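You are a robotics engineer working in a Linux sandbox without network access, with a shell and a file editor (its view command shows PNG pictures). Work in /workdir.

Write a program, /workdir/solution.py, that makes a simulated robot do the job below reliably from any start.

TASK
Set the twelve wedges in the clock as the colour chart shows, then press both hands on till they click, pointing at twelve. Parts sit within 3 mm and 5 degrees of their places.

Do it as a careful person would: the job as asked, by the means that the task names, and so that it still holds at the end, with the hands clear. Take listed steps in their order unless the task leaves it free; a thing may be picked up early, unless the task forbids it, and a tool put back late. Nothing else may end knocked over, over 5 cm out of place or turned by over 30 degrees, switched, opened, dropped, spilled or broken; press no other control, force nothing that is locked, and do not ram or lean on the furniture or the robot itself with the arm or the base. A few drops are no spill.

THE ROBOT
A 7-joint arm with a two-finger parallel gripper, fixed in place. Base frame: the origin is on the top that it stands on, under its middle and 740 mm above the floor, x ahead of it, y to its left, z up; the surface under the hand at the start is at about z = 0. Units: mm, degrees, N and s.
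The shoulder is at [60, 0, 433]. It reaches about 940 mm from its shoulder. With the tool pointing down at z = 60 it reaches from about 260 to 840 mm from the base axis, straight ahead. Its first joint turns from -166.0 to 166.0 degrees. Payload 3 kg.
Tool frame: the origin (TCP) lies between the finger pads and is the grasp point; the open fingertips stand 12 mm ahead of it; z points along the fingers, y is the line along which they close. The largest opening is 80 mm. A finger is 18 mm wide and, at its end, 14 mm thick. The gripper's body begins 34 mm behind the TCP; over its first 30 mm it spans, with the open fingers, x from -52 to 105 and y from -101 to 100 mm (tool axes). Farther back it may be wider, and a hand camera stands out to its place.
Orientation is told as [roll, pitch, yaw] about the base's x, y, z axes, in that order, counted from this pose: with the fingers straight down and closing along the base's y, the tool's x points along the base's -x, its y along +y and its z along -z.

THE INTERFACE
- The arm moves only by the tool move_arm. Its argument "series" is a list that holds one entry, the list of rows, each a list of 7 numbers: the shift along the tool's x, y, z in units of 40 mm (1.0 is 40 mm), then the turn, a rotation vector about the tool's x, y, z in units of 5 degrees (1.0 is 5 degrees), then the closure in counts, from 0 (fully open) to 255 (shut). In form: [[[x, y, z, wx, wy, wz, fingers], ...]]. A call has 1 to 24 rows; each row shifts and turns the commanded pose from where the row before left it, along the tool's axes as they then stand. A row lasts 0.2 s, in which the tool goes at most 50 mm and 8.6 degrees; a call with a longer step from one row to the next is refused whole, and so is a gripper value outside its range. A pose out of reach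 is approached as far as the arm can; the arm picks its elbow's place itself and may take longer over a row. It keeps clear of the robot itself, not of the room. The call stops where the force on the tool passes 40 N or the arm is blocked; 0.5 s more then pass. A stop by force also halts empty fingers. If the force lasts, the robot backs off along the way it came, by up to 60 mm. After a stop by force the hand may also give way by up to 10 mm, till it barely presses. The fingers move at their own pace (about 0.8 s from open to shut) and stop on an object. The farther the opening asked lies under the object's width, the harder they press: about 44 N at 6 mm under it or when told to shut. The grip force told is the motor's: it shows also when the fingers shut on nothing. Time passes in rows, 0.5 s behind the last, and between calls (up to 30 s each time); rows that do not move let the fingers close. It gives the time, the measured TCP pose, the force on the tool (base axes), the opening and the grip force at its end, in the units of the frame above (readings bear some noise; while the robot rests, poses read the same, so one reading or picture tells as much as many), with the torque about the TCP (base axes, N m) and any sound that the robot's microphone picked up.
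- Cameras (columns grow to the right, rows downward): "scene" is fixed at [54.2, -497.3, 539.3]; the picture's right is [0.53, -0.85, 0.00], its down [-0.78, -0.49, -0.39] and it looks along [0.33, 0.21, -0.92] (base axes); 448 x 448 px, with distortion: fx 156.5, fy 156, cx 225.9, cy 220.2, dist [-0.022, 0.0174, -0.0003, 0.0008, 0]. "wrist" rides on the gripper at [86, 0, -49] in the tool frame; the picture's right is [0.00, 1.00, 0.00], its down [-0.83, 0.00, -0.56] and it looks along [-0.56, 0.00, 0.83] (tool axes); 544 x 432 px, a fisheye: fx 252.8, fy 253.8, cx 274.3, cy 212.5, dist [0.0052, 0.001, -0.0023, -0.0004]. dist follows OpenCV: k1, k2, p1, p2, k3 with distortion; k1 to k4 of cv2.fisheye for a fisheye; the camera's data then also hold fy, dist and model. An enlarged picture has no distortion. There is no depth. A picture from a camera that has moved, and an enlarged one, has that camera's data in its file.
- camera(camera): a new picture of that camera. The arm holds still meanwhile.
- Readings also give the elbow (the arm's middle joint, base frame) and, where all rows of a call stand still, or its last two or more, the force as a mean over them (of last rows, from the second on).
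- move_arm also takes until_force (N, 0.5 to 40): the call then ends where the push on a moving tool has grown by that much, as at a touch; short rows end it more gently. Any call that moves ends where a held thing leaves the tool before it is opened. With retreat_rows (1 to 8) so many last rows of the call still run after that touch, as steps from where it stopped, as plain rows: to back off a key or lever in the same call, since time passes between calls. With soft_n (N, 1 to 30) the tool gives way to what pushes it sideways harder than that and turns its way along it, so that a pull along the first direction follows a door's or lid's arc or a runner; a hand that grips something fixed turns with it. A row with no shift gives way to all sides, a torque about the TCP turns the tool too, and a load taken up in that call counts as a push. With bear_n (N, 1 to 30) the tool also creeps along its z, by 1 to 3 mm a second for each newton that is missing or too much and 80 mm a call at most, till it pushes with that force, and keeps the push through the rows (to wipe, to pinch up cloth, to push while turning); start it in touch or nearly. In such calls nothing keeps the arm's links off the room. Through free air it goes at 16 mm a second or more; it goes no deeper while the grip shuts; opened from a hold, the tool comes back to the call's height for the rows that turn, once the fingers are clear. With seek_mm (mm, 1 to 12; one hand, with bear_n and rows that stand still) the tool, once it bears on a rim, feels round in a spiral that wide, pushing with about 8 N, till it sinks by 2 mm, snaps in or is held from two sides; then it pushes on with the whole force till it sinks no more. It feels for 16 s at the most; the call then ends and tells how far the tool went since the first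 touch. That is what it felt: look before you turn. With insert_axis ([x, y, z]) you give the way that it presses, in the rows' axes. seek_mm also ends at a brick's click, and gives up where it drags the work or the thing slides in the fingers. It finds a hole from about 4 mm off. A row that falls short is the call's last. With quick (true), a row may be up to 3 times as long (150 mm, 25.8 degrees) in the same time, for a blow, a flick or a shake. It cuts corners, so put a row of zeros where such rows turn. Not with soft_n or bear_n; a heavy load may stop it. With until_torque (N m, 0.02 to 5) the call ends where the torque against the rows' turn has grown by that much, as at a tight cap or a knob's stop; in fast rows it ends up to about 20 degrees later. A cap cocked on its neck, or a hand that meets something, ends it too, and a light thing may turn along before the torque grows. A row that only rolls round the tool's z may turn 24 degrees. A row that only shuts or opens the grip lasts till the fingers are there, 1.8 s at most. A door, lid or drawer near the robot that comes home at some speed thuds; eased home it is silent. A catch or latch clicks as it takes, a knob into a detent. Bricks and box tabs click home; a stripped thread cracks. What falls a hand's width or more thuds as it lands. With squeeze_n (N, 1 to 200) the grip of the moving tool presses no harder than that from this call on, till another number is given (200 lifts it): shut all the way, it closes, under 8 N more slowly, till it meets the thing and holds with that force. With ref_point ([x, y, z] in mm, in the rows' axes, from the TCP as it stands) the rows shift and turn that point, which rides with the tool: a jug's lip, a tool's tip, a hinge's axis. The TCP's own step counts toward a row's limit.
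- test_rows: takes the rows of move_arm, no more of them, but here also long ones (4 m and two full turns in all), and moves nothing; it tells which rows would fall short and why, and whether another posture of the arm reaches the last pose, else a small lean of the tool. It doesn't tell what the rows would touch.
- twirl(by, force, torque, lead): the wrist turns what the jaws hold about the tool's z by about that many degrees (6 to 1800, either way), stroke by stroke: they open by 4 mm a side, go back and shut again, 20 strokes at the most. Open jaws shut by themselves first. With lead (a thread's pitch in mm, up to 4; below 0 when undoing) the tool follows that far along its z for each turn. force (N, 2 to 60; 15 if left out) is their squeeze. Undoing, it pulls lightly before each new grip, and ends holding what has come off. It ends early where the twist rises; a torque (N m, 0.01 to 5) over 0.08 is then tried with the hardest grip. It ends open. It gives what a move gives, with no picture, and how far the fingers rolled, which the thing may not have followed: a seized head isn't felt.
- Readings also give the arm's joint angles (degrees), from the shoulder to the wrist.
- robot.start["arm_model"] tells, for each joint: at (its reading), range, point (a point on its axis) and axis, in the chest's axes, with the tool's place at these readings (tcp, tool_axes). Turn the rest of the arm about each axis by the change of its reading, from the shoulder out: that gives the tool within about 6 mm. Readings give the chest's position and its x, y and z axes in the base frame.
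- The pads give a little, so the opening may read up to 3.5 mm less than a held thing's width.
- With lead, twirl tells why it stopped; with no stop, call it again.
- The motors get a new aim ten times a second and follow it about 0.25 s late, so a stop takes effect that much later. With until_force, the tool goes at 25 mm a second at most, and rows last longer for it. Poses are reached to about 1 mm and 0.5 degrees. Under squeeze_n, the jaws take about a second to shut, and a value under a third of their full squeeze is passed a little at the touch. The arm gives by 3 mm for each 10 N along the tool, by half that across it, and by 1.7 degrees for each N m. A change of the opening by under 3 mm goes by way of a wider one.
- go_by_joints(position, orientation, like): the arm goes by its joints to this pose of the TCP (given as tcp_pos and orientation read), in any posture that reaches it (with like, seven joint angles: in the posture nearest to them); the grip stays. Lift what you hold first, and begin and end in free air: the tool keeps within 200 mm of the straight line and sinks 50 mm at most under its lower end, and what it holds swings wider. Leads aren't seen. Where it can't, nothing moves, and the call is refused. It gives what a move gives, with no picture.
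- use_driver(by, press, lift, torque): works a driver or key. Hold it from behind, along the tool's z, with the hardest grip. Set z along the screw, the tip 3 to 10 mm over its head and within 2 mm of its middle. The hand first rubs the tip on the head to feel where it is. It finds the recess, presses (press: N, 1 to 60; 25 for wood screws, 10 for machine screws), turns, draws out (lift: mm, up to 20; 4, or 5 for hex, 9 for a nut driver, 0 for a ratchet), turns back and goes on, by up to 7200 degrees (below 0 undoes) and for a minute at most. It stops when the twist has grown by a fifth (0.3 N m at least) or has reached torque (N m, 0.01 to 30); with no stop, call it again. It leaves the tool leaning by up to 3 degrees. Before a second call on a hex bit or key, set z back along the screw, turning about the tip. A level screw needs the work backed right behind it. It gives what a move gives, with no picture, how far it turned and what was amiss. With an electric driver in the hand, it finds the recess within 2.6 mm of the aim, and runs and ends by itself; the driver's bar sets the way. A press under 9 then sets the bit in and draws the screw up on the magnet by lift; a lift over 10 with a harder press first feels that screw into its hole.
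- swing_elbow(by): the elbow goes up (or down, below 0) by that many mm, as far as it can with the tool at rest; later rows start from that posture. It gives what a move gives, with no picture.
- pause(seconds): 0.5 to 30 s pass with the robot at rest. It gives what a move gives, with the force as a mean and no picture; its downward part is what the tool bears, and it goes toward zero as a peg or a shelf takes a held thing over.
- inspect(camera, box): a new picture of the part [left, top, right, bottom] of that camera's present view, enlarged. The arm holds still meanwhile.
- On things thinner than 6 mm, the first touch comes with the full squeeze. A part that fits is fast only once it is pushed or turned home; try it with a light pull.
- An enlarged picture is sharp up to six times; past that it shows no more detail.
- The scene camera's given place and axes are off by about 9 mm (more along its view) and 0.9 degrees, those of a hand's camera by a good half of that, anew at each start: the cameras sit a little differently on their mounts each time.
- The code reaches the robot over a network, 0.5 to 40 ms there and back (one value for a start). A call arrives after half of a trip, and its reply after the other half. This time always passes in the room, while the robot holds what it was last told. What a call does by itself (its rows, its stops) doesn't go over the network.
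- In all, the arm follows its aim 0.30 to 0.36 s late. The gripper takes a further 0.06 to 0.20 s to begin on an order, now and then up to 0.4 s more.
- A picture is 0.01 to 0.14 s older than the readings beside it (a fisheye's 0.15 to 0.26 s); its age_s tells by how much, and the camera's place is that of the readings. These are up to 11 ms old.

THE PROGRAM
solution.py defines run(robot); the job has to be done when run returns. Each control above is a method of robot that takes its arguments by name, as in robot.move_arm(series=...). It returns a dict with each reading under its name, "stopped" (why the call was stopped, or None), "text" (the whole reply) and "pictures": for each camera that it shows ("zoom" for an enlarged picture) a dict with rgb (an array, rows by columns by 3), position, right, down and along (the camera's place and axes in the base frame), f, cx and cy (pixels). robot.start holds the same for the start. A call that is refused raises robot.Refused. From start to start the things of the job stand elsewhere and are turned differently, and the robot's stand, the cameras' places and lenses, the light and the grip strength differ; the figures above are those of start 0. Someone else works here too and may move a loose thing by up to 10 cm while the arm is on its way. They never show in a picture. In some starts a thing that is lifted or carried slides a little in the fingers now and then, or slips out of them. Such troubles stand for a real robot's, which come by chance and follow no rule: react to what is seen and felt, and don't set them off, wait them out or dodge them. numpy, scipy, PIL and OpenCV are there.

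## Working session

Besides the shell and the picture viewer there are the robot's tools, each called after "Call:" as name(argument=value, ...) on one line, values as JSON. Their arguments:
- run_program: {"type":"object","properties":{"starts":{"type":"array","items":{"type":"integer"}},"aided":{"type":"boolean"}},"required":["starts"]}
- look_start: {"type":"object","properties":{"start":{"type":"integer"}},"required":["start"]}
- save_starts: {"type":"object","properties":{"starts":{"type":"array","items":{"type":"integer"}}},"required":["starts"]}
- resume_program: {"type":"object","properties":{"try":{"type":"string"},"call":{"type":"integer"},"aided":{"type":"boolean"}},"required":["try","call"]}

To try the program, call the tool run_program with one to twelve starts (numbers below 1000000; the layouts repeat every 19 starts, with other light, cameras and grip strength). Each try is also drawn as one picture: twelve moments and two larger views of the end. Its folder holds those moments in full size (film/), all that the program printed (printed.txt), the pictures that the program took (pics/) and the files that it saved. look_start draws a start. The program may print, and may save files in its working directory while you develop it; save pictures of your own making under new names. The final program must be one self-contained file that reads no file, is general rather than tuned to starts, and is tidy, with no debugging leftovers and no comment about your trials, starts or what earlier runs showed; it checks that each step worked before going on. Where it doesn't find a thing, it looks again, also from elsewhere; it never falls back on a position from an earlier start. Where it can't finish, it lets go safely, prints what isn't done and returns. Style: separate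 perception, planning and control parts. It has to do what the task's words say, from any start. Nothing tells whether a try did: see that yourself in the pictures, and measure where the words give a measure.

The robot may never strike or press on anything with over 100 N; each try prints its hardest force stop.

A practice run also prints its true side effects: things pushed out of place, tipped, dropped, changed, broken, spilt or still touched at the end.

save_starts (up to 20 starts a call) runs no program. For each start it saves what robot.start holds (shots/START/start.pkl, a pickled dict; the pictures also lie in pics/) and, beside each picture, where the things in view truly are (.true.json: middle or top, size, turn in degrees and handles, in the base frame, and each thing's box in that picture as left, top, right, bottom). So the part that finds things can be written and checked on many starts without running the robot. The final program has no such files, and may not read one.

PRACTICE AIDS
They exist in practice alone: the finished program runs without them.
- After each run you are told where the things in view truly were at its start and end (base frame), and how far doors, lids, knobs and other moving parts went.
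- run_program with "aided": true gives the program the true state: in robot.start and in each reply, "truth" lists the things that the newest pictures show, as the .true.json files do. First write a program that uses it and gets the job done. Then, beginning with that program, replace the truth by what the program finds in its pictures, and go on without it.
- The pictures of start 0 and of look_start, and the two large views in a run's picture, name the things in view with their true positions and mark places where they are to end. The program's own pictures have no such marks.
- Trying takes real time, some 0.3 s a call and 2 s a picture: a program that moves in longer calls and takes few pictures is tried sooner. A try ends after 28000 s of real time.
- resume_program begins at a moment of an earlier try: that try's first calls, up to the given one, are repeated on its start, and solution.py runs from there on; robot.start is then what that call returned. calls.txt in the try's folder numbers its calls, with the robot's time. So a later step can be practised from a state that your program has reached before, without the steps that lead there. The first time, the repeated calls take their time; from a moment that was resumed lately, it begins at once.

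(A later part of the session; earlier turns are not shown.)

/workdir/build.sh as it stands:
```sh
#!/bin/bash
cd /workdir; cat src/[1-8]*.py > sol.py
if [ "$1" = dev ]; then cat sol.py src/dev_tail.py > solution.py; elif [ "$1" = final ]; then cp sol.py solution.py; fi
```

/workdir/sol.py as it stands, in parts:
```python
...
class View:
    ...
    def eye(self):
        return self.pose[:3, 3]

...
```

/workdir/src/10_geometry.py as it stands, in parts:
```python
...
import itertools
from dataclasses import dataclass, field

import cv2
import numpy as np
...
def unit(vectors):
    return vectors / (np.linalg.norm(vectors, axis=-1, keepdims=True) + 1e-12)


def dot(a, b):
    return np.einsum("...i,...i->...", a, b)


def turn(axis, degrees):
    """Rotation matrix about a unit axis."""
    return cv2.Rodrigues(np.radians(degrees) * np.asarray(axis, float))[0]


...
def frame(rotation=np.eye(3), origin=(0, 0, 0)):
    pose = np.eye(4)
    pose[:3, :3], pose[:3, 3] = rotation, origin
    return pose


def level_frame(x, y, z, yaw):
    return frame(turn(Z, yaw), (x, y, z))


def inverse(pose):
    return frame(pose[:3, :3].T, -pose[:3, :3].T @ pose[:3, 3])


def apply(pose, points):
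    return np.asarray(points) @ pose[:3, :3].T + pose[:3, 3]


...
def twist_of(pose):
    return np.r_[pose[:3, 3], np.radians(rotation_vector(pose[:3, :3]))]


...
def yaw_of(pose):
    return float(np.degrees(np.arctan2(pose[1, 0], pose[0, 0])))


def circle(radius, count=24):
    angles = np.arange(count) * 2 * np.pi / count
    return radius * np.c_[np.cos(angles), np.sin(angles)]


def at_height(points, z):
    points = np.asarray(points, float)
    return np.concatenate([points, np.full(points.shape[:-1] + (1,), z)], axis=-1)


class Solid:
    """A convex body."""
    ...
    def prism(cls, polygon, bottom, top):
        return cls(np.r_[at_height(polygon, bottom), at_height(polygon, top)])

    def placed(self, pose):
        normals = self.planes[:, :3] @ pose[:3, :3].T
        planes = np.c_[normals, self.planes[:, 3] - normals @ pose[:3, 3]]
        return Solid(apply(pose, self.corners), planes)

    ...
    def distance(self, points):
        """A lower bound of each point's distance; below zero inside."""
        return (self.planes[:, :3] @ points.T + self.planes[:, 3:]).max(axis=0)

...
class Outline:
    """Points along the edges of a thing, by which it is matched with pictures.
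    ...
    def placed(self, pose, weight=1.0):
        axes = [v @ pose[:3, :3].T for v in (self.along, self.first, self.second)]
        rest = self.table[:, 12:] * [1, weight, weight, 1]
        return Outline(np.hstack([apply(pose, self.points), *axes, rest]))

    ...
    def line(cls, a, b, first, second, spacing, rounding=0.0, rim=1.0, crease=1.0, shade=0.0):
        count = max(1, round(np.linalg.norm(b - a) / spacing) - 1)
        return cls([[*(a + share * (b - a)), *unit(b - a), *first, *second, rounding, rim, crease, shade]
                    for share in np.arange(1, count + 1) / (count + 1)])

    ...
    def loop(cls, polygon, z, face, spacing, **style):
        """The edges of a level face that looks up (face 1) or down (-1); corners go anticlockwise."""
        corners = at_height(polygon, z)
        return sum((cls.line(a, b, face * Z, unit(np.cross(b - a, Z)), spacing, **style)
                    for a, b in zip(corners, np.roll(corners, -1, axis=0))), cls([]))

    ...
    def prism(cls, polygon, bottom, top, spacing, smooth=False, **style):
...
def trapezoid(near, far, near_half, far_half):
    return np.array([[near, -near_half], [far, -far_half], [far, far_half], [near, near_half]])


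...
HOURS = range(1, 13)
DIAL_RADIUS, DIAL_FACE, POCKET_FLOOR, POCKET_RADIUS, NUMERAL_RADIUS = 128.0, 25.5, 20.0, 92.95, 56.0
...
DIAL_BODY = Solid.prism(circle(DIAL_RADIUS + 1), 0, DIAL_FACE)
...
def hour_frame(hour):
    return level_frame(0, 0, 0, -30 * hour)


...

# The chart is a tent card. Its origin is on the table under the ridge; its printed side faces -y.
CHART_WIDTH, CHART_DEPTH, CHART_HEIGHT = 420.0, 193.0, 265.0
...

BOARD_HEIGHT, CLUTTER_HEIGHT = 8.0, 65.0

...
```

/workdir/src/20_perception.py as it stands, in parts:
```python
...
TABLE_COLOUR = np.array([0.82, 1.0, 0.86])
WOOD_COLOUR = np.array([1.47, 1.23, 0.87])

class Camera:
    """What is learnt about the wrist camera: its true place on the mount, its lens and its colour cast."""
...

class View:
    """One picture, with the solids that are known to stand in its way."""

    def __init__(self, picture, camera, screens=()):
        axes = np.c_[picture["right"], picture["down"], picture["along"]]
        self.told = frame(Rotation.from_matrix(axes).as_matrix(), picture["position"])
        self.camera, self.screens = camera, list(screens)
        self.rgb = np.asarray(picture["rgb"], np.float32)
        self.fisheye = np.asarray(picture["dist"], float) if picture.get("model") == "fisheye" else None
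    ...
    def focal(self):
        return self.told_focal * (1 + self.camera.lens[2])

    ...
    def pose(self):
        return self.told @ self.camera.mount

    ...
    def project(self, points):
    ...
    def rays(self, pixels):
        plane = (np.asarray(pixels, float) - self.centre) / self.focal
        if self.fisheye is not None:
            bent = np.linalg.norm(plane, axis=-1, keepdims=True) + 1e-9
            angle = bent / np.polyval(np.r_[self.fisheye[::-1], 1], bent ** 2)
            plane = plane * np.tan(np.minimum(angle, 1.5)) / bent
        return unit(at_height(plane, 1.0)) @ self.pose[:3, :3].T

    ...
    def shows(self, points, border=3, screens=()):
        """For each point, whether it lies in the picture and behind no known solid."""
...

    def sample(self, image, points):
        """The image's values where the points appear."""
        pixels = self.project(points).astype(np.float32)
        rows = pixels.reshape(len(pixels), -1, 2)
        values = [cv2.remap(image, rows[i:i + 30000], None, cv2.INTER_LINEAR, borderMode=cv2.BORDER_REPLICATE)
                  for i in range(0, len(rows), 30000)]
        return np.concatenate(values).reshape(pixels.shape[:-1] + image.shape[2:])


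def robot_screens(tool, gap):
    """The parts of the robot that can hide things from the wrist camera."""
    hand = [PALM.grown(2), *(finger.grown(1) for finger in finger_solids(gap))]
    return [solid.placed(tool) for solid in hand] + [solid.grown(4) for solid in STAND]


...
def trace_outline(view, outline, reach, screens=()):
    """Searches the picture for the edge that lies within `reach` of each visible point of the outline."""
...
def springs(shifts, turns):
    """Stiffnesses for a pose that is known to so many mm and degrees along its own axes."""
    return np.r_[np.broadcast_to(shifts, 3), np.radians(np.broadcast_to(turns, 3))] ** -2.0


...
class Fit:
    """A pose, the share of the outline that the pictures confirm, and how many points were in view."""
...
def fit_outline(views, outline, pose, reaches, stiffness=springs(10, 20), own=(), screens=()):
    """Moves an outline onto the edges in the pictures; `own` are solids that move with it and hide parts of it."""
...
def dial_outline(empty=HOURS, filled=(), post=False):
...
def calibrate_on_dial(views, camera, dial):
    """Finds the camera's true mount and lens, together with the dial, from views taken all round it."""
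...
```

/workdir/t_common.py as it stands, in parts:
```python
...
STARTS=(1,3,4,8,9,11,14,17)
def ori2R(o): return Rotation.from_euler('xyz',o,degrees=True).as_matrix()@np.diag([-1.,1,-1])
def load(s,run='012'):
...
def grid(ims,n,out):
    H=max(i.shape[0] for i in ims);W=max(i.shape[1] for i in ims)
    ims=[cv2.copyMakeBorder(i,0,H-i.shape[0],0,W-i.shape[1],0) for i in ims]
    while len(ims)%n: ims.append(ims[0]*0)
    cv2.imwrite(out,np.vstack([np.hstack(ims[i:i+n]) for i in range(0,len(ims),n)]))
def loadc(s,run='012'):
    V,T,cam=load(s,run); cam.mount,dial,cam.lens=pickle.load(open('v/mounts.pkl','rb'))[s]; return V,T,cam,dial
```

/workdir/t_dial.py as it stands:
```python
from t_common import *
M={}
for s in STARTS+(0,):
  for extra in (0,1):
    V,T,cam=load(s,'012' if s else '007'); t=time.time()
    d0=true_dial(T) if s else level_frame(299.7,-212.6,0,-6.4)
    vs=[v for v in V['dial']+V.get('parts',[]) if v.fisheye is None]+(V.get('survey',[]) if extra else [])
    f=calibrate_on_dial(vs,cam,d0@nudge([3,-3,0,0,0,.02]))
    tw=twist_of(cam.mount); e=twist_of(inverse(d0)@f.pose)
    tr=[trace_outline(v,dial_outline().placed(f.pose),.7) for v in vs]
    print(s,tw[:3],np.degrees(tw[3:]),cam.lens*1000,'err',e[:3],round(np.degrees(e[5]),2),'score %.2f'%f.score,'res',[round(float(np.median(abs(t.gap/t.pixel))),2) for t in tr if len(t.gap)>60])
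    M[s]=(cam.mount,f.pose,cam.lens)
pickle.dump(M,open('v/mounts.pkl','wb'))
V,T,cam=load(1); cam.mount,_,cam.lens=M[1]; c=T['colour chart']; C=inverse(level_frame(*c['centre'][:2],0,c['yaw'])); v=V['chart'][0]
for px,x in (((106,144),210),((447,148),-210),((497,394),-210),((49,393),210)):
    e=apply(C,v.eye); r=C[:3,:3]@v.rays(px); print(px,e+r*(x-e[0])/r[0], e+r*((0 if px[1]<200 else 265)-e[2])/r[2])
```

```bash
cd /workdir; sed -i 's/for extra in (0,1)/for extra in (0,)/; /^V,T,cam=load(1)/,$d' t_dial.py; python3 t_dial.py >/dev/null; cat > t_x.py <<'E'
from t_common import *
for s in (1,14,8,0):
    V,T,cam,dial=loadc(s,'012' if s else '007')
    for v in V['dial']+V.get('parts',[]):
        if v.fisheye is not None: continue
        t=trace_outline(v,dial_outline().placed(dial),.7)
        if len(t.gap)<60: continue
        f=fit_outline([v],dial_outline(),dial,(2,1,1,.7),springs((10,10,.001),(.001,.001,5))); t2=trace_outline(v,dial_outline().placed(f.pose),.7)
        e=twist_of(inverse(dial)@f.pose)
        print(s,len(t.gap),'res %.2f -> %.2f'%(np.median(abs(t.gap/t.pixel)),np.median(abs(t2.gap/t2.pixel))),dial[:3,:3]@e[:3],np.degrees(e[5]).round(2),'eye',v.eye.round(),'axis',v.pose[:3,2])
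E
python3 t_x.py
```

```text
1 474 res 0.10 -> 0.11 [-0.05  0.05  0.  ] 0.02 eye [198. 310. 352.] axis [ 0.16 -0.04 -0.99]
1 474 res 0.08 -> 0.07 [-0.03 -0.03  0.  ] -0.01 eye [232. 278. 425.] axis [ 0.04  0.06 -1.  ]
1 474 res 0.08 -> 0.08 [-0.    0.01  0.  ] 0.0 eye [275. 261. 352.] axis [-0.1   0.12 -0.99]
1 75 res 0.11 -> 0.04 [ 0.01 -0.03  0.  ] 0.08 eye [410.  38. 396.] axis [-0.07  0.03 -1.  ]
1 168 res 0.31 -> 0.04 [ 0.11 -0.28 -0.  ] 0.03 eye [334.  92. 380.] axis [-0.3   0.01 -0.95]
1 173 res 0.12 -> 0.10 [ 0.07 -0.06  0.  ] -0.06 eye [259. 209. 380.] axis [-0.11 -0.28 -0.95]
1 68 res 0.47 -> 0.08 [0.35 0.09 0.  ] -0.02 eye [144. 464. 367.] axis [ 0.35  0.22 -0.91]
1 62 res 0.80 -> 0.13 [0.38 0.2  0.  ] -0.07 eye [309. 399. 367.] axis [-0.09  0.4  -0.91]
14 474 res 0.09 -> 0.08 [ 0.02 -0.02  0.  ] 0.01 eye [264. 212. 344.] axis [ 0.13 -0.1  -0.99]
14 474 res 0.07 -> 0.07 [-0.04 -0.04  0.  ] -0.01 eye [280. 165. 417.] axis [ 0.07  0.04 -1.  ]
14 474 res 0.08 -> 0.07 [0.05 0.01 0.  ] -0.0 eye [317. 128. 344.] axis [-0.03  0.16 -0.99]
14 201 res 0.12 -> 0.08 [ 0.08 -0.15  0.  ] -0.01 eye [329. -81. 371.] axis [-0.25  0.19 -0.95]
14 147 res 0.26 -> 0.08 [-0.14  0.12  0.  ] -0.02 eye [333.  54. 371.] axis [-0.26 -0.17 -0.95]
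14 91 res 0.23 -> 0.06 [-0.15  0.22 -0.  ] -0.01 eye [210. 379. 370.] axis [ 0.31  0.12 -0.94]
14 73 res 0.44 -> 0.10 [ 0.1   0.27 -0.  ] 0.0 eye [327. 300. 370.] axis [-0.01  0.33 -0.94]
8 474 res 0.07 -> 0.07 [-0.01  0.   -0.  ] 0.01 eye [283. 216. 351.] axis [ 0.13 -0.09 -0.99]
8 474 res 0.09 -> 0.09 [-0.03 -0.02  0.  ] 0.0 eye [301. 170. 424.] axis [ 0.06  0.04 -1.  ]
8 474 res 0.10 -> 0.08 [-0.01  0.05  0.  ] -0.01 eye [337. 135. 352.] axis [-0.05  0.15 -0.99]
8 115 res 0.07 -> 0.04 [0.02 0.01 0.  ] 0.04 eye [394. -84. 394.] axis [-0.06  0.08 -1.  ]
8 73 res 0.26 -> 0.04 [ 0.02 -0.44  0.  ] 0.03 eye [401. -41. 394.] axis [-0.09 -0.04 -1.  ]
8 188 res 0.09 -> 0.05 [ 0.02 -0.03 -0.  ] 0.04 eye [331. -89. 380.] axis [-0.24  0.2  -0.95]
8 125 res 0.11 -> 0.06 [-0.14 -0.02 -0.  ] 0.03 eye [341.  48. 380.] axis [-0.27 -0.16 -0.95]
8 110 res 0.10 -> 0.05 [-0.17  0.08 -0.  ] -0.09 eye [222. 371. 376.] axis [ 0.3   0.12 -0.95]
8 116 res 0.26 -> 0.09 [ 0.1  -0.16  0.  ] -0.02 eye [339. 293. 376.] axis [-0.01  0.32 -0.95]
0 474 res 0.31 -> 0.07 [ 0.09  0.33 -0.  ] -0.0 eye [ 224. -210.  326.] axis [ 0.25 -0.   -0.97]
0 474 res 0.12 -> 0.06 [-0.01 -0.12 -0.  ] 0.03 eye [ 212. -122.  308.] axis [ 0.29 -0.29 -0.91]
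0 474 res 0.07 -> 0.07 [-0.    0.01  0.  ] -0.01 eye [ 314. -138.  326.] axis [-0.04 -0.24 -0.97]
0 474 res 0.24 -> 0.08 [-0.07 -0.21  0.  ] -0.03 eye [ 339. -192.  292.] axis [-0.14 -0.08 -0.99]
0 474 res 0.11 -> 0.07 [ 0.09  0.07 -0.  ] 0.01 eye [ 301. -212.  296.] axis [-0. -0. -1.]
0 474 res 0.13 -> 0.06 [ 0.03 -0.14  0.  ] -0.01 eye [ 251. -270.  326.] axis [ 0.16  0.19 -0.97]
0 448 res 0.07 -> 0.06 [-0.03 -0.01 -0.  ] 0.01 eye [ 284. -211.  235.] axis [ 0.07 -0.   -1.  ]
0 452 res 0.10 -> 0.05 [-0.    0.09 -0.  ] -0.01 eye [ 301. -117.  166.] axis [-0.   -0.56 -0.83]
0 452 res 0.18 -> 0.07 [-0.05  0.19  0.  ] -0.01 eye [ 396. -214.  166.] axis [-0.56  0.01 -0.83]
0 474 res 0.13 -> 0.08 [-0.09 -0.18  0.  ] -0.03 eye [ 267. -212.  484.] axis [ 0.07 -0.   -1.  ]
```

```bash
cd /workdir; python3 - <<'E'
s=open('/workdir/src/10_geometry.py').read()
a=s.index('# The chart is a tent card'); b=s.index('BOARD_HEIGHT, CLUTTER')
s=s[:a]+'''# The chart is a propped card. Its origin is on the table under its middle; its printed side faces -y.
CHART_BODY = Solid([[x, y, z] for x in (-210, 210) for y, z in ((-97, 0), (-97, 4), (53, 265), (60, 265), (97, 0))])
CHART_FACE = frame(turn(X, 60), (0, -20.5, 132.5))

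'''+s[b:]
open('/workdir/src/10_geometry.py','w').write(s)
E
./build.sh; cat > t_x.py <<'E'
from t_common import *
ims=[]
for s in (1,4,11):
    V,T,cam,dial=loadc(s); c=T['colour chart']
    F=level_frame(*c['centre'][:2],0,c['yaw'])@CHART_FACE
    g=np.stack(np.meshgrid(np.arange(-440,440),np.arange(320,-320,-1)),-1)/2
    v=V['chart'][0]; im=v.sample(v.rgb,apply(F,at_height(g,0)))[...,::-1].astype(np.uint8).copy()
    for x in range(-200,201,50): cv2.line(im,(440+2*x,0),(440+2*x,640),(255,0,255),1) if s==1 else 0
    for y in range(-150,151,50): cv2.line(im,(0,320-2*y),(880,320-2*y),(255,0,255),1) if s==1 else 0
    ims.append(im)
grid(ims[:2],2,'v/b.png')
E
python3 t_x.py
```

```text
(no output)
```

View /workdir/v/b.png

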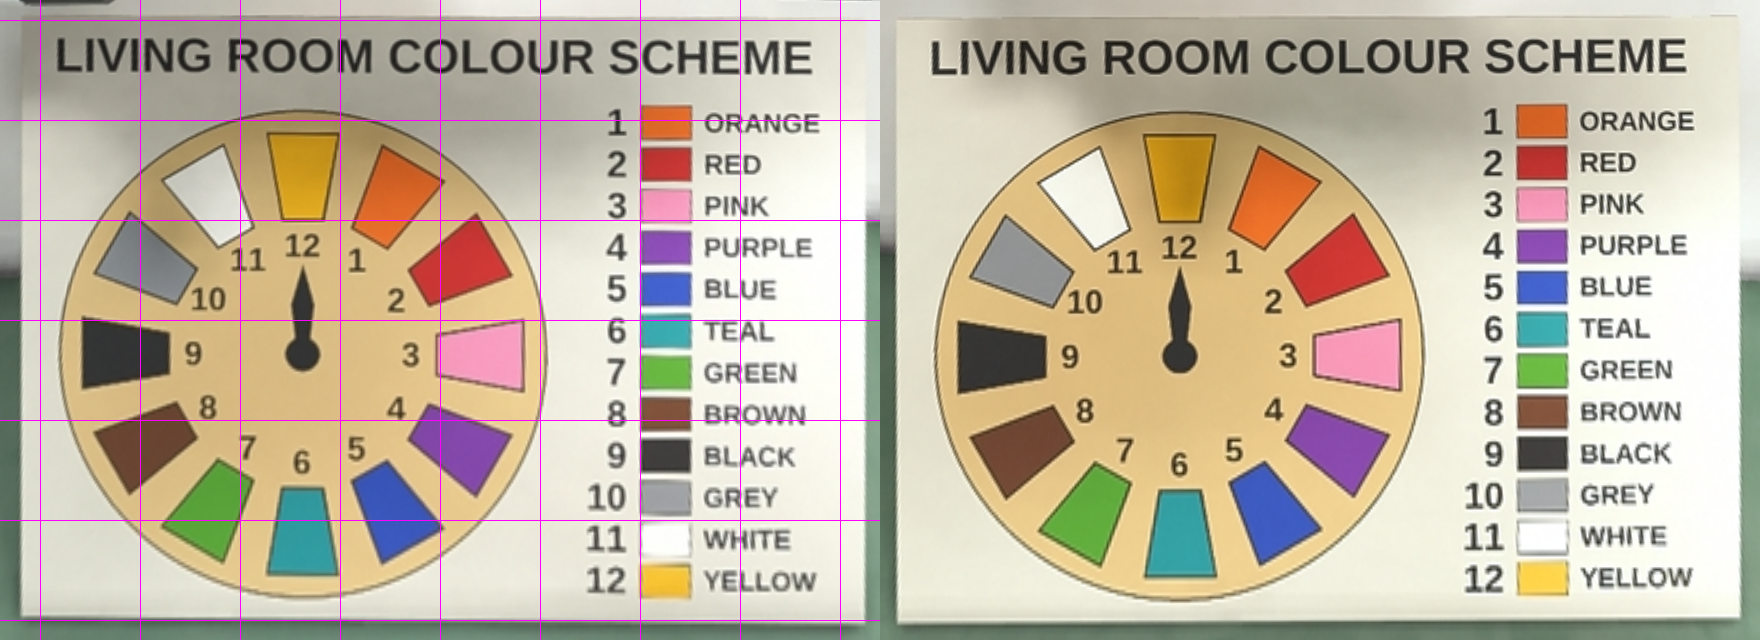

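```bash
cd /workdir; python3 - <<'E'
s=open('/workdir/src/20_perception.py').read()
s=s.replace('''    def sample(self, image, points):''','''    @cached_property
    def colours(self):
        return Colours(self.rgb * self.camera.balance)

    @cached_property
    def open_pixels(self):
        """Mask of the pixels that look past the robot."""
        rows, columns = self.rgb.shape[:2]
        pixels = np.stack(np.meshgrid(np.arange(1.5, columns, 4), np.arange(1.5, rows, 4)), axis=-1)
        seen = self.shows(self.eye + 1500 * self.rays(pixels.reshape(-1, 2)), border=0).reshape(pixels.shape[:2])
        return cv2.resize(seen.astype(np.float32), (columns, rows)) > 0.9

    def sample(self, image, points):''')
s=s.replace('''class View:''','''class Colours:
    """A picture's pixels sorted into table, wood and the rest. `light` is 1 for the lit table's green."""

    def __init__(self, rgb):
        rgb = cv2.GaussianBlur(np.asarray(rgb, np.float32), (0, 0), 0.8)
        self.hue, self.saturation, value = cv2.split(cv2.cvtColor(rgb + 2, cv2.COLOR_RGB2HSV))
        self.table = self.within(108, 160) & (self.saturation > 0.1) & (self.saturation < 0.31)
        self.wood = self.within(28, 44) & (self.saturation > 0.27) & (self.saturation < 0.55)
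        levels = np.r_[value[self.table], value[self.wood] / WOOD_BRIGHTNESS]
        self.exposure = np.percentile(levels, 60) if len(levels) > 500 else 128.0
        self.light = value / self.exposure
        self.table &= self.light > 0.3
        self.wood &= self.light > 0.55

    def within(self, low, high):
        return (self.hue - low) % 360 < high - low


def balance_on_table(views, camera):
    """Takes the colour cast out by the table's known green."""
    rgb = np.concatenate([view.rgb[view.open_pixels] for view in views]) + 2
    tint = np.log(rgb / rgb[:, 1:2])
    green = np.log(TABLE_COLOUR)
    for width in (0.2, 0.12, 0.08, 0.06):
        near = np.abs(tint - green).max(axis=1) < width
        near &= tint[:, 0] + tint[:, 2] < -0.2
        green = np.median(tint[near], axis=0) if near.any() else green
    camera.balance = TABLE_COLOUR / np.exp(green)


class View:''')
s=s.replace("WOOD_COLOUR = np.array([1.47, 1.23, 0.87])","WOOD_BRIGHTNESS = 1.6")
open('/workdir/src/20_perception.py','w').write(s)
s=open('/workdir/src/10_geometry.py').read()
s=s.replace("from dataclasses import dataclass, field\n","from dataclasses import dataclass, field\nfrom functools import cached_property, lru_cache\n")
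open('/workdir/src/10_geometry.py','w').write(s)
E
./build.sh; cat > t_x.py <<'E'
from t_common import *
ims=[]
def lab(v):
    c=v.colours; im=v.rgb[...,::-1].astype(np.uint8).copy(); im[c.table]=(255,255,160); im[c.wood]=(200,255,255); im[~v.open_pixels]=(90,0,90); return im
for s,ks in ((1,(0,6,10)),(14,(2,5,7)),(8,(1,8,9))):
    V,T,cam,dial=loadc(s); balance_on_table(V['survey'],cam); print(cam.balance)
    ims+=[lab(V['survey'][1])]+[lab(V['parts'][k]) for k in ks]
grid(ims,4,'v/b.png')
for s in range(20):
    st=pickle.load(open(f'shots/{s}/start.pkl','rb')); cam=Camera(); v=View(st['pictures']['wrist'],cam,robot_screens(frame(ori2R(st['orientation']),st['tcp_pos']),80)); balance_on_table([v],cam); print(cam.balance[[0,2]],int(v.colours.exposure),end=' ')
E
python3 t_x.py
```

```text
[1.03 1.   1.01]
[1.01 1.   1.01]
[0.99 1.   1.03]
[0.99 1.05] 137 [1.02 1.  ] 139 [0.99 1.06] 119 [0.98 1.01] 143 [1.   1.02] 149 [1.04 1.06] 142 [1.02 0.95] 134 [0.97 1.07] 124 [0.99 1.03] 113 [1.03 1.03] 95 [0.99 1.03] 91 [1.02 1.  ] 140 [0.98 1.03] 121 [0.97 1.07] 100 [1.01 1.02] 122 [1.03 1.03] 109 [1.01 1.01] 128 [1.05 0.98] 151 [1.   1.01] 118 [1.01 0.97] 119 
```

View /workdir/v/b.png

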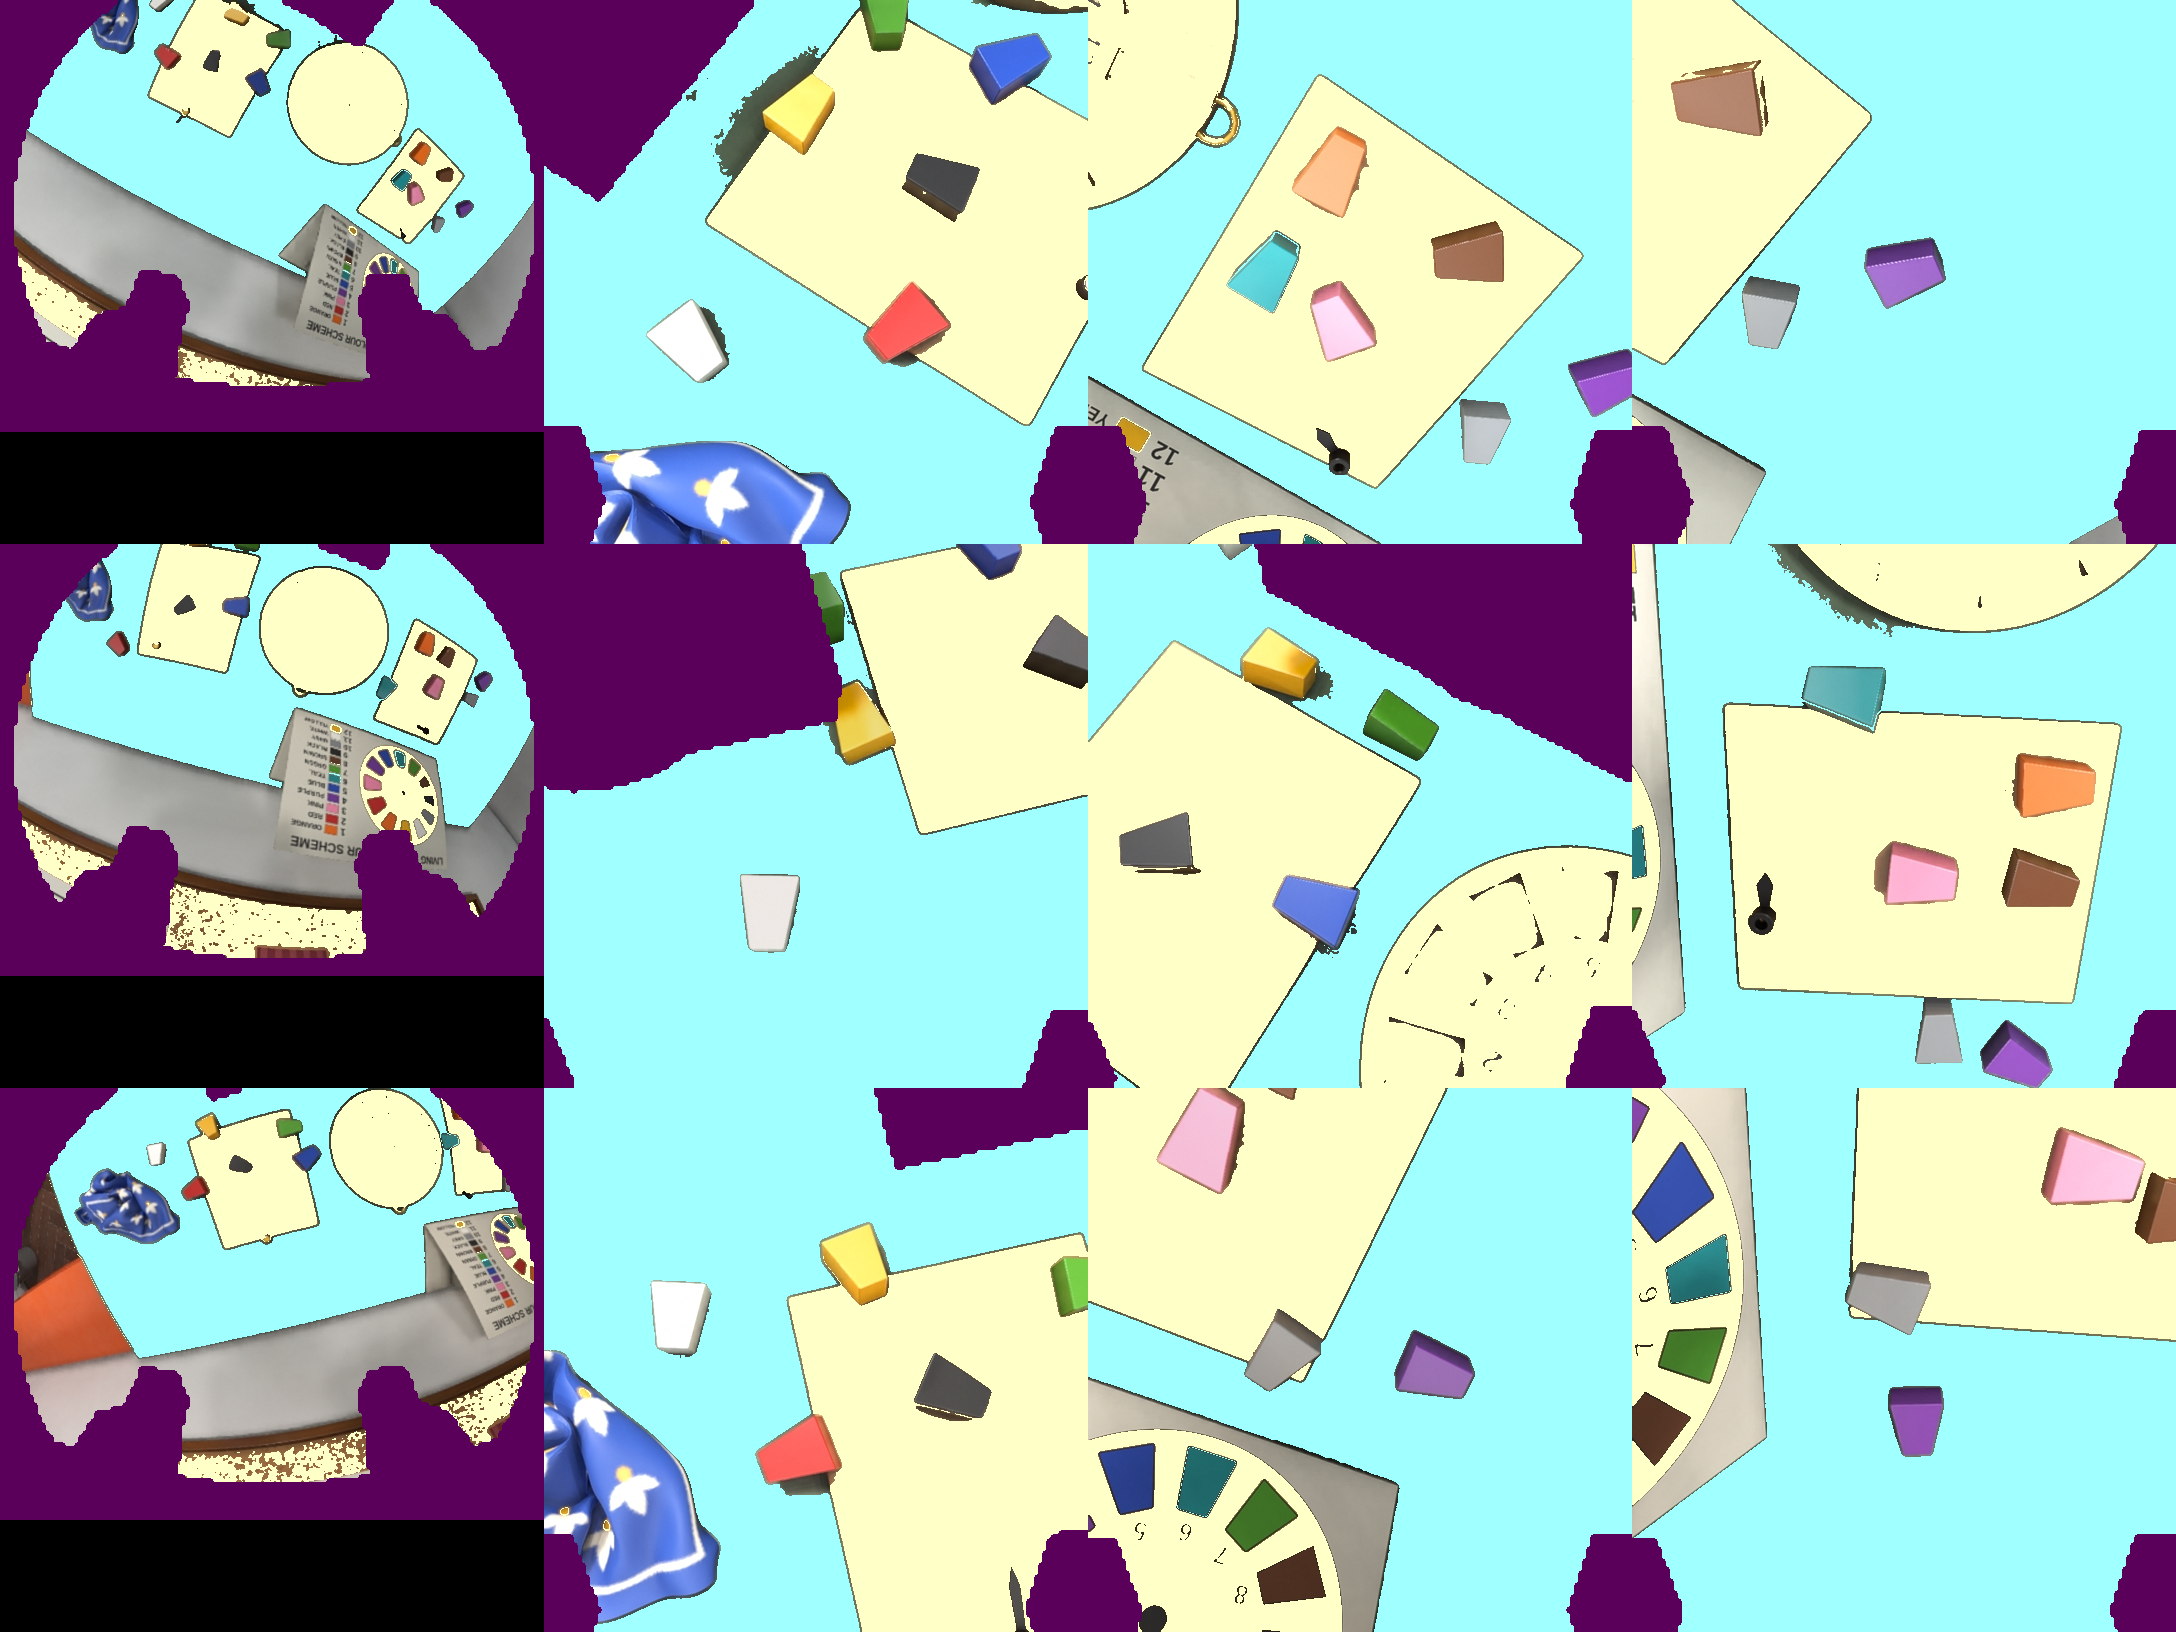

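```bash
cd /workdir; python3 - <<'E'
s=open('/workdir/src/10_geometry.py').read()
s=s.replace('''CHART_FACE = frame(turn(X, 60), (0, -20.5, 132.5))
''','''CHART_FACE = frame(turn(X, 60), (0, -20.5, 132.5))
CHART_DIAL = CHART_FACE @ level_frame(-69.5, -17.5, 0, 90)
CHART_OUTLINE = sum((Outline.loop(trapezoid(67, 110.5, 10.7, 17.7), 0, 1, 7.0).placed(CHART_DIAL @ hour_frame(hour))
                     for hour in HOURS), Outline.loop(trapezoid(-210, 210, 150, 150), 0, 1, 15.0).placed(CHART_FACE))
''')
open('/workdir/src/10_geometry.py','w').write(s)
s=open('/workdir/src/20_perception.py').read()
s=s.replace('''        self.wood &= self.light > 0.55
''','''        self.wood &= self.light > 0.55
        shade = self.within(44, 160) & (self.saturation > 0.12) & (self.saturation < 0.42) & (self.light < 1.15)
        self.other = ~(self.table | self.wood | shade)
        self.paper = (self.saturation < 0.16) & (self.light > 0.8) & ~self.table
''')
s=s.replace('''        return cv2.resize(seen.astype(np.float32), (columns, rows)) > 0.9
''','''        return np.pad((cv2.resize(seen.astype(np.float32), (columns, rows)) > 0.9)[1:-1, 1:-1], 1)

    def pixels_behind(self, solids):
        """Mask of the pixels that the solids cover."""
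        mask = np.zeros(self.rgb.shape[:2], np.uint8)
        for solid in solids:
            corners = solid.corners
            points = np.concatenate([corners * (1 - share) + corner * share
                                     for corner in corners[::len(corners) // 12 + 1] for share in (0, 0.25, 0.5)])
            points = points[dot(unit(points - self.eye), self.pose[:3, 2]) > 0.2]
            if len(points) > 2:
                cv2.fillConvexPoly(mask, cv2.convexHull(self.project(points).round().astype(np.int32)), 1)
        return mask > 0
''')
s+='''
def find_dial(views, screens, around=None):
    """The dial, up to whole hours: twelve evenly spaced patches in a disc of wood. None if there is none."""
    def face_shade(view):
        light = np.where(view.colours.wood, view.colours.light, 0.01).astype(np.float32)
        size = int(30 * view.focal[0] / view.eye[2]) | 1
        shade = np.log(light / cv2.dilate(light, np.ones((size, size), np.uint8)))
        return [np.where(view.colours.wood, np.maximum(shade, -0.5), -0.5), view.colours.wood]

    plan = PlanView(views, DIAL_FACE, face_shade, screens, around)
    shade, wood = plan.layers
    x, y = np.meshgrid(*[np.arange(-43, 44) * plan.CELL] * 2)
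    radius, wave = np.hypot(x, y), np.exp(12j * np.arctan2(y, x))

    def mean_over(layer, region, factor=1.0):
        return cv2.filter2D(layer, -1, (region * factor / region.sum()).astype(np.float32))

    pockets = (radius > 75) & (radius < 111)
    shade = np.where(plan.seen, shade + 0.25, 0).astype(np.float32)
    response = -mean_over(shade, pockets, wave.real) - 1j * mean_over(shade, pockets, wave.imag)
    merit = np.abs(response) * mean_over(wood, radius < 45) * mean_over(wood, (radius > 117) & (radius < 125))
    best = np.unravel_index(merit.argmax(), merit.shape)
    if merit[best] < 0.015:
        return None
    return level_frame(*plan.points[best][:2], 0, np.degrees(np.angle(response[best])) / 12)


def turned_to_twelve(views, dial):
    """The dial's frame turned by whole hours so that its numerals read right."""
    scale, half = 3, 210
    numerals = np.zeros((2 * half, 2 * half), np.uint8)
    for hour in HOURS:
        (width, height), _ = cv2.getTextSize(str(hour), cv2.FONT_HERSHEY_SIMPLEX, 1.55, 5)
        up, left = apply(hour_frame(hour), NUMERAL_RADIUS * scale * X)[:2]
        corner = int(half - left - width / 2), int(half - up + height / 2)
        cv2.putText(numerals, str(hour), corner, cv2.FONT_HERSHEY_SIMPLEX, 1.55, 255, 5)
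    left, up = np.meshgrid(*[(half - np.arange(2 * half)) / scale] * 2)
    ring = np.abs(np.hypot(left, up) - NUMERAL_RADIUS) < 11
    wanted = cv2.GaussianBlur(numerals.astype(np.float32), (0, 0), scale)[ring]
    face = at_height(np.c_[up[ring], left[ring]], DIAL_FACE)
    matches = np.zeros(12)
    for view in views:
        grey = view.rgb[..., 0] + 2
        size = int(5 * view.focal[0] / (view.eye[2] - DIAL_FACE)) | 1
        ink = 1 - grey / cv2.morphologyEx(grey, cv2.MORPH_CLOSE, np.ones((size, size), np.uint8))
        ink = cv2.GaussianBlur(ink * view.open_pixels, (0, 0), size / 5)
        matches += [view.sample(ink, apply(dial @ hour_frame(hour), face)) @ (wanted - wanted.mean()) for hour in HOURS]
    return dial @ hour_frame(HOURS[matches.argmax()])


# ---- The table and what stands on it -------------------------------------------------

class PlanView:
    """Layers made from several pictures, laid on one level and averaged."""
    CELL = 3.0

    def __init__(self, views, z, layers_of, screens=(), around=None):
        low, high = ((-450, -1150), (1150, 1150)) if around is None else (around[:2] - 330, around[:2] + 330)
        self.points = at_height(np.stack(np.meshgrid(*map(np.arange, low, high, [self.CELL] * 2)), axis=-1), z)
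        total, weights = 0.0, 1e-6
        for view in views:
            clear = view.open_pixels & ~view.pixels_behind(screens)
            values = view.sample(np.dstack([clear, *layers_of(view)]).astype(np.float32), self.points)
            weight = (values[..., 0] > 0.99) * (500 / np.linalg.norm(self.points - view.eye, axis=-1)) ** 4
            total, weights = total + weight[..., None] * values[..., 1:], weights + weight
        self.layers = list(np.moveaxis(total / weights[..., None], -1, 0).astype(np.float32))
        self.seen = weights > 1e-3

    def opened(self, mask, width):
        disc = cv2.getStructuringElement(cv2.MORPH_ELLIPSE, (int(width / self.CELL) | 1,) * 2)
        return cv2.morphologyEx(mask.astype(np.uint8), cv2.MORPH_OPEN, disc) > 0

    def patches(self, mask, least_area):
        """The convex outlines of the mask's patches, the largest first."""
        count, labels, stats, _ = cv2.connectedComponentsWithStats(mask.astype(np.uint8))
        areas = stats[:, cv2.CC_STAT_AREA] * self.CELL ** 2
        return [cv2.convexHull(self.points[labels == i][:, :2].astype(np.float32))[:, 0]
                for i in sorted(range(1, count), key=lambda i: -areas[i]) if areas[i] > least_area]

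    def inside(self, polygon, by):
        solid = Solid.prism(polygon, -1000, 1000)
        return solid.distance(self.points.reshape(-1, 3)).reshape(self.seen.shape) < -by


def find_table(views):
    """The outline of the table's top, or None."""
    plan = PlanView(views, 0, lambda view: [view.colours.table])
    patches = plan.patches(plan.opened(plan.layers[0] > 0.5, 12), 60000)
    return cv2.approxPolyDP(np.concatenate([cv2.convexHull(np.concatenate(patches))]), 10, True)[:, 0] if patches else None


def chart_likeness(views, poses):
    """How well the pictures show a tan dial with coloured patches on white card at each pose."""
    tan = apply(CHART_DIAL, at_height(np.r_[circle(42, 5), circle(98)[1::2]], 0))
    patches = apply(CHART_DIAL, at_height(circle(92, 12), 0))
    paper = apply(CHART_FACE, at_height([(x, y) for x in (-195, 55, 198) for y in (-138, 100)]
                                        + [(68, -20), (198, -20), (-150, -138), (10, -138), (-70, 112)], 0))
    ahead = at_height([(x, -115) for x in np.linspace(-190, 190, 5)], 4)
    groups = np.repeat(np.arange(4), [len(tan), len(patches), len(paper), len(ahead)])
    points = np.einsum("pij,nj->pni", poses[:, :3, :3], np.r_[tan, patches, paper, ahead]) + poses[:, None, :3, 3]
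    normals = poses[:, :3, :3] @ CHART_FACE[:3, 2]
    total = np.zeros(len(poses))
    for view in views:
        colours = view.colours
        wanted = np.dstack([colours.wood, colours.other & ~colours.paper, colours.paper, colours.table | colours.wood])
        votes = view.sample(((wanted - 0.6) * view.open_pixels[..., None]).astype(np.float32), points)
        faces_us = dot(normals, unit(view.eye - points[:, 0])) > 0.25
        total += faces_us * votes[:, np.arange(len(groups)), groups].mean(axis=1)
    return total


def find_chart(views, table):
    """The chart's pose, or None."""
    plan = PlanView(views, CHART_DIAL[2, 3], lambda view: [view.colours.wood])
    likely = (cv2.blur(plan.layers[0], (15, 15)) > 0.45) & plan.inside(table, 30)
    spots = plan.points[::6, ::6][likely[::6, ::6]]
    middle = frame(origin=CHART_DIAL[:3, 3] * [1, 1, 0])
    poses = np.array([level_frame(x, y, 0, np.degrees(np.arctan2(y, x)) - 90 + yaw) @ inverse(middle)
                      for x, y, _ in spots for yaw in range(-75, 76, 15)]).reshape(-1, 4, 4)
    if not len(poses):
        return None
    steps = np.array([middle @ level_frame(x, y, 0, yaw) @ inverse(middle)
                      for x, y, yaw in itertools.product((-4, 0, 4), (-4, 0, 4), (-3, 0, 3))])
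    fits = []
    for pose in poses[np.argsort(-chart_likeness(views, poses))[:5]]:
        for _ in range(6):
            pose = pose @ steps[chart_likeness(views, pose @ steps).argmax()]
        fits.append(fit_chart(views, pose))
    best = max(fits, key=lambda fit: fit.score * min(fit.count, 200))
    return best.pose if best.score > 0.35 and best.count > 100 else None


def fit_chart(views, pose):
    views = [view for view in views if apply(inverse(pose @ CHART_FACE), view.eye)[2] > 80]
    if not views:
        return Fit(pose, 0.0, 0.0)
    return fit_outline(views, CHART_OUTLINE, pose, (8, 6, 4, 3, 2), springs((20, 20, 0.01), (0.001, 0.001, 10)))


def read_chart(views, chart):
    """The colour of each hour's patch on the chart, against the tan beside it; None if one is not in view."""
    colours = []
    for hour in HOURS:
        place = chart @ CHART_DIAL @ hour_frame(hour)
        patch = apply(place, at_height(circle(6, 6) + (92, 0), 0))
        beside = apply(place, at_height([(x, side * 0.268 * x) for x in (90, 100, 110) for side in (-1, 1)], 0))
        showing = [view for view in views if view.shows(np.r_[patch, beside]).all()
                   and dot(place[:3, 2], unit(view.eye - patch[0])) > 0.3]
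        if not showing:
            return None
        view = max(showing, key=lambda view: view.focal[0] / np.linalg.norm(view.eye - patch[0]))
        rgb = view.rgb * view.camera.balance
        colours.append(np.median(view.sample(rgb, patch), axis=0) / view.sample(rgb, beside).mean())
    return np.array(colours)


def find_boards(views, table, screens):
    plan = PlanView(views, BOARD_HEIGHT, lambda view: [view.colours.wood], screens)
    wood = plan.opened((plan.layers[0] > 0.5) & plan.inside(table, 10), 9)
    boxes = [cv2.minAreaRect(patch) for patch in plan.patches(wood, 12000)]
    return [Solid.prism(cv2.boxPoints((middle, np.add(size, 5), angle)), -10, BOARD_HEIGHT)
            for middle, size, angle in boxes]


def find_clutter_and_spots(views, table, screens):
    """The solids of the large things that are no part of the job, and the spots where small things lie."""
    def stands_out(view):
        light = view.colours.light.astype(np.float32)
        dark = light < 0.55 * cv2.morphologyEx(light, cv2.MORPH_CLOSE, np.ones((11, 11), np.uint8))
        return [view.colours.other | dark]

    plan = PlanView(views, 14, stands_out, screens)
    odd = plan.layers[0] * plan.inside(table, 20)
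    large = plan.opened(odd > 0.5, 60)
    clutter = []
    for patch in plan.patches(large, 5000):
        patch = cv2.approxPolyDP(patch, 3, True)[:, 0]
        crown = patch.mean(axis=0) + 0.75 * (patch - patch.mean(axis=0))
        clutter.append(Solid(np.r_[at_height(patch, 0), at_height(patch, 25), at_height(crown, CLUTTER_HEIGHT)]))
    odd = cv2.GaussianBlur(odd * ~ndimage.binary_dilation(large, iterations=3), (0, 0), 6 / plan.CELL)
    peaks = (odd == ndimage.maximum_filter(odd, 13)) & (odd > 0.3)
    return clutter, list(plan.points[peaks][np.argsort(-odd[peaks])])

'''
open('/workdir/src/20_perception.py','w').write(s)
E
./build.sh; cat > t_map.py <<'E'
from t_common import *
ims=[]
for s in STARTS:
    V,T,cam,dial0=loadc(s); mount,lens=cam.mount,cam.lens; cam.mount=np.eye(4); cam.lens=np.zeros(3); vs=V['survey']+V['start']; t0=time.time()
    balance_on_table(vs,cam); table=find_table(vs); t1=time.time(); chart=find_chart(vs,table); t2=time.time()
    body=CHART_BODY.placed(chart); dial=find_dial(vs,[body]); t3=time.time()
    e=twist_of(inverse(dial0)@dial); print(s,'dial',e[:2],((np.degrees(e[5])+15)%30-15).round(1),end=' ')
    d12=turned_to_twelve(V['dial'],calibrate_on_dial(V['dial'],cam,dial).pose); print('12err',np.degrees(twist_of(inverse(dial0)@d12)[5]).round(1),end=' '); t4=time.time()
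    cam.mount,cam.lens=mount,lens
    f=fit_chart(vs,chart); c=T.get('colour chart'); print('chart',f.pose[:2,3].round(),round(yaw_of(f.pose)),'%.2f %d'%(f.score,f.count),c and (c['centre'][:2],c['yaw']),end=' ')
    body=CHART_BODY.placed(f.pose); scr=[body,DIAL_BODY.placed(dial0)]
    boards=find_boards(vs,table,scr); clutter,spots=find_clutter_and_spots(vs,table,scr); cols=read_chart(vs,f.pose)
    P=[t['centre'] for n,t in T.items() if ('wedge' in n or 'hand' in n) and 'board' not in n]
    d=np.linalg.norm(np.array(P)[:,None,:2]-np.array(spots)[None,:,:2],axis=2)
    print('spots',len(spots),'worst',d.min(1).max().round(),'false',(d.min(0)>30).sum(),cols is not None,'t',np.diff([t0,t1,t2,t3,t4,time.time()]).round(1))
    pv=PlanView(vs,8,lambda v:list(np.moveaxis(v.rgb,-1,0))); im=np.dstack(pv.layers[::-1]).astype(np.uint8).copy()
    px=lambda p:((np.asarray(p)[...,:2]-[-450,-1150])/3).round().astype(np.int32)
    cv2.polylines(im,[px(table)],True,(0,0,255))
    for so in boards+clutter+scr: cv2.polylines(im,[cv2.convexHull(px(so.corners))],True,(255,0,255))
    for p in spots: cv2.circle(im,tuple(px(p)),9,(0,255,255))
    ims.append(im)
grid(ims,4,'v/b.png')
E
python3 t_map.py
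```

```text
1 dial [1.26 2.65] 0.2 12err 0.1 chart [580. 583.] -94 0.88 847 ([580.0, 582.0], -94.0) spots 21 worst 20.0 false 7 True t [1.2 2.6 0.5 0.6 1.1]
3 dial [ 3.87 -1.49] -0.1 12err -0.1 chart [807.   2.] -132 0.90 1168 None spots 24 worst 13.0 false 10 True t [1.1 3.1 0.5 0.6 1.2]
4 dial [ 5.57 -0.8 ] -0.4 12err 0.1 chart [590. 506.] -88 0.90 990 ([590.0, 503.0], -88.0) spots 31 worst 23.0 false 17 True t [0.9 2.7 0.6 0.7 1.2]
8 dial [ 3.22 -2.85] -0.2 12err -0.1 chart [596. 466.] -89 0.92 596 None spots 18 worst 18.0 false 4 True t [0.8 2.1 0.5 0.5 1. ]
9 dial [2.03 1.44] -0.1 12err -0.2 chart [ 682. -159.] -136 0.89 864 None spots 27 worst 14.0 false 13 True t [0.8 2.3 0.5 0.5 1. ]
11 dial [ 1.46 -5.97] -0.2 12err 0.6 chart [577. 265.] -44 0.85 1003 ([576.0, 265.0], -44.0) spots 25 worst 22.0 false 11 True t [0.9 2.1 0.5 0.7 1.3]
14 dial [-2.68 -1.3 ] 0.0 12err -0.1 chart [577. 385.] -91 0.87 709 None spots 24 worst 23.0 false 10 True t [0.9 2.4 0.6 0.7 1.1]
17 dial [  8.48 -11.69] -0.3 12err -0.2 chart [ 585. -263.] -93 0.86 1070 None spots 23 worst 23.0 false 9 True t [1.  2.5 0.5 0.6 1.2]
```

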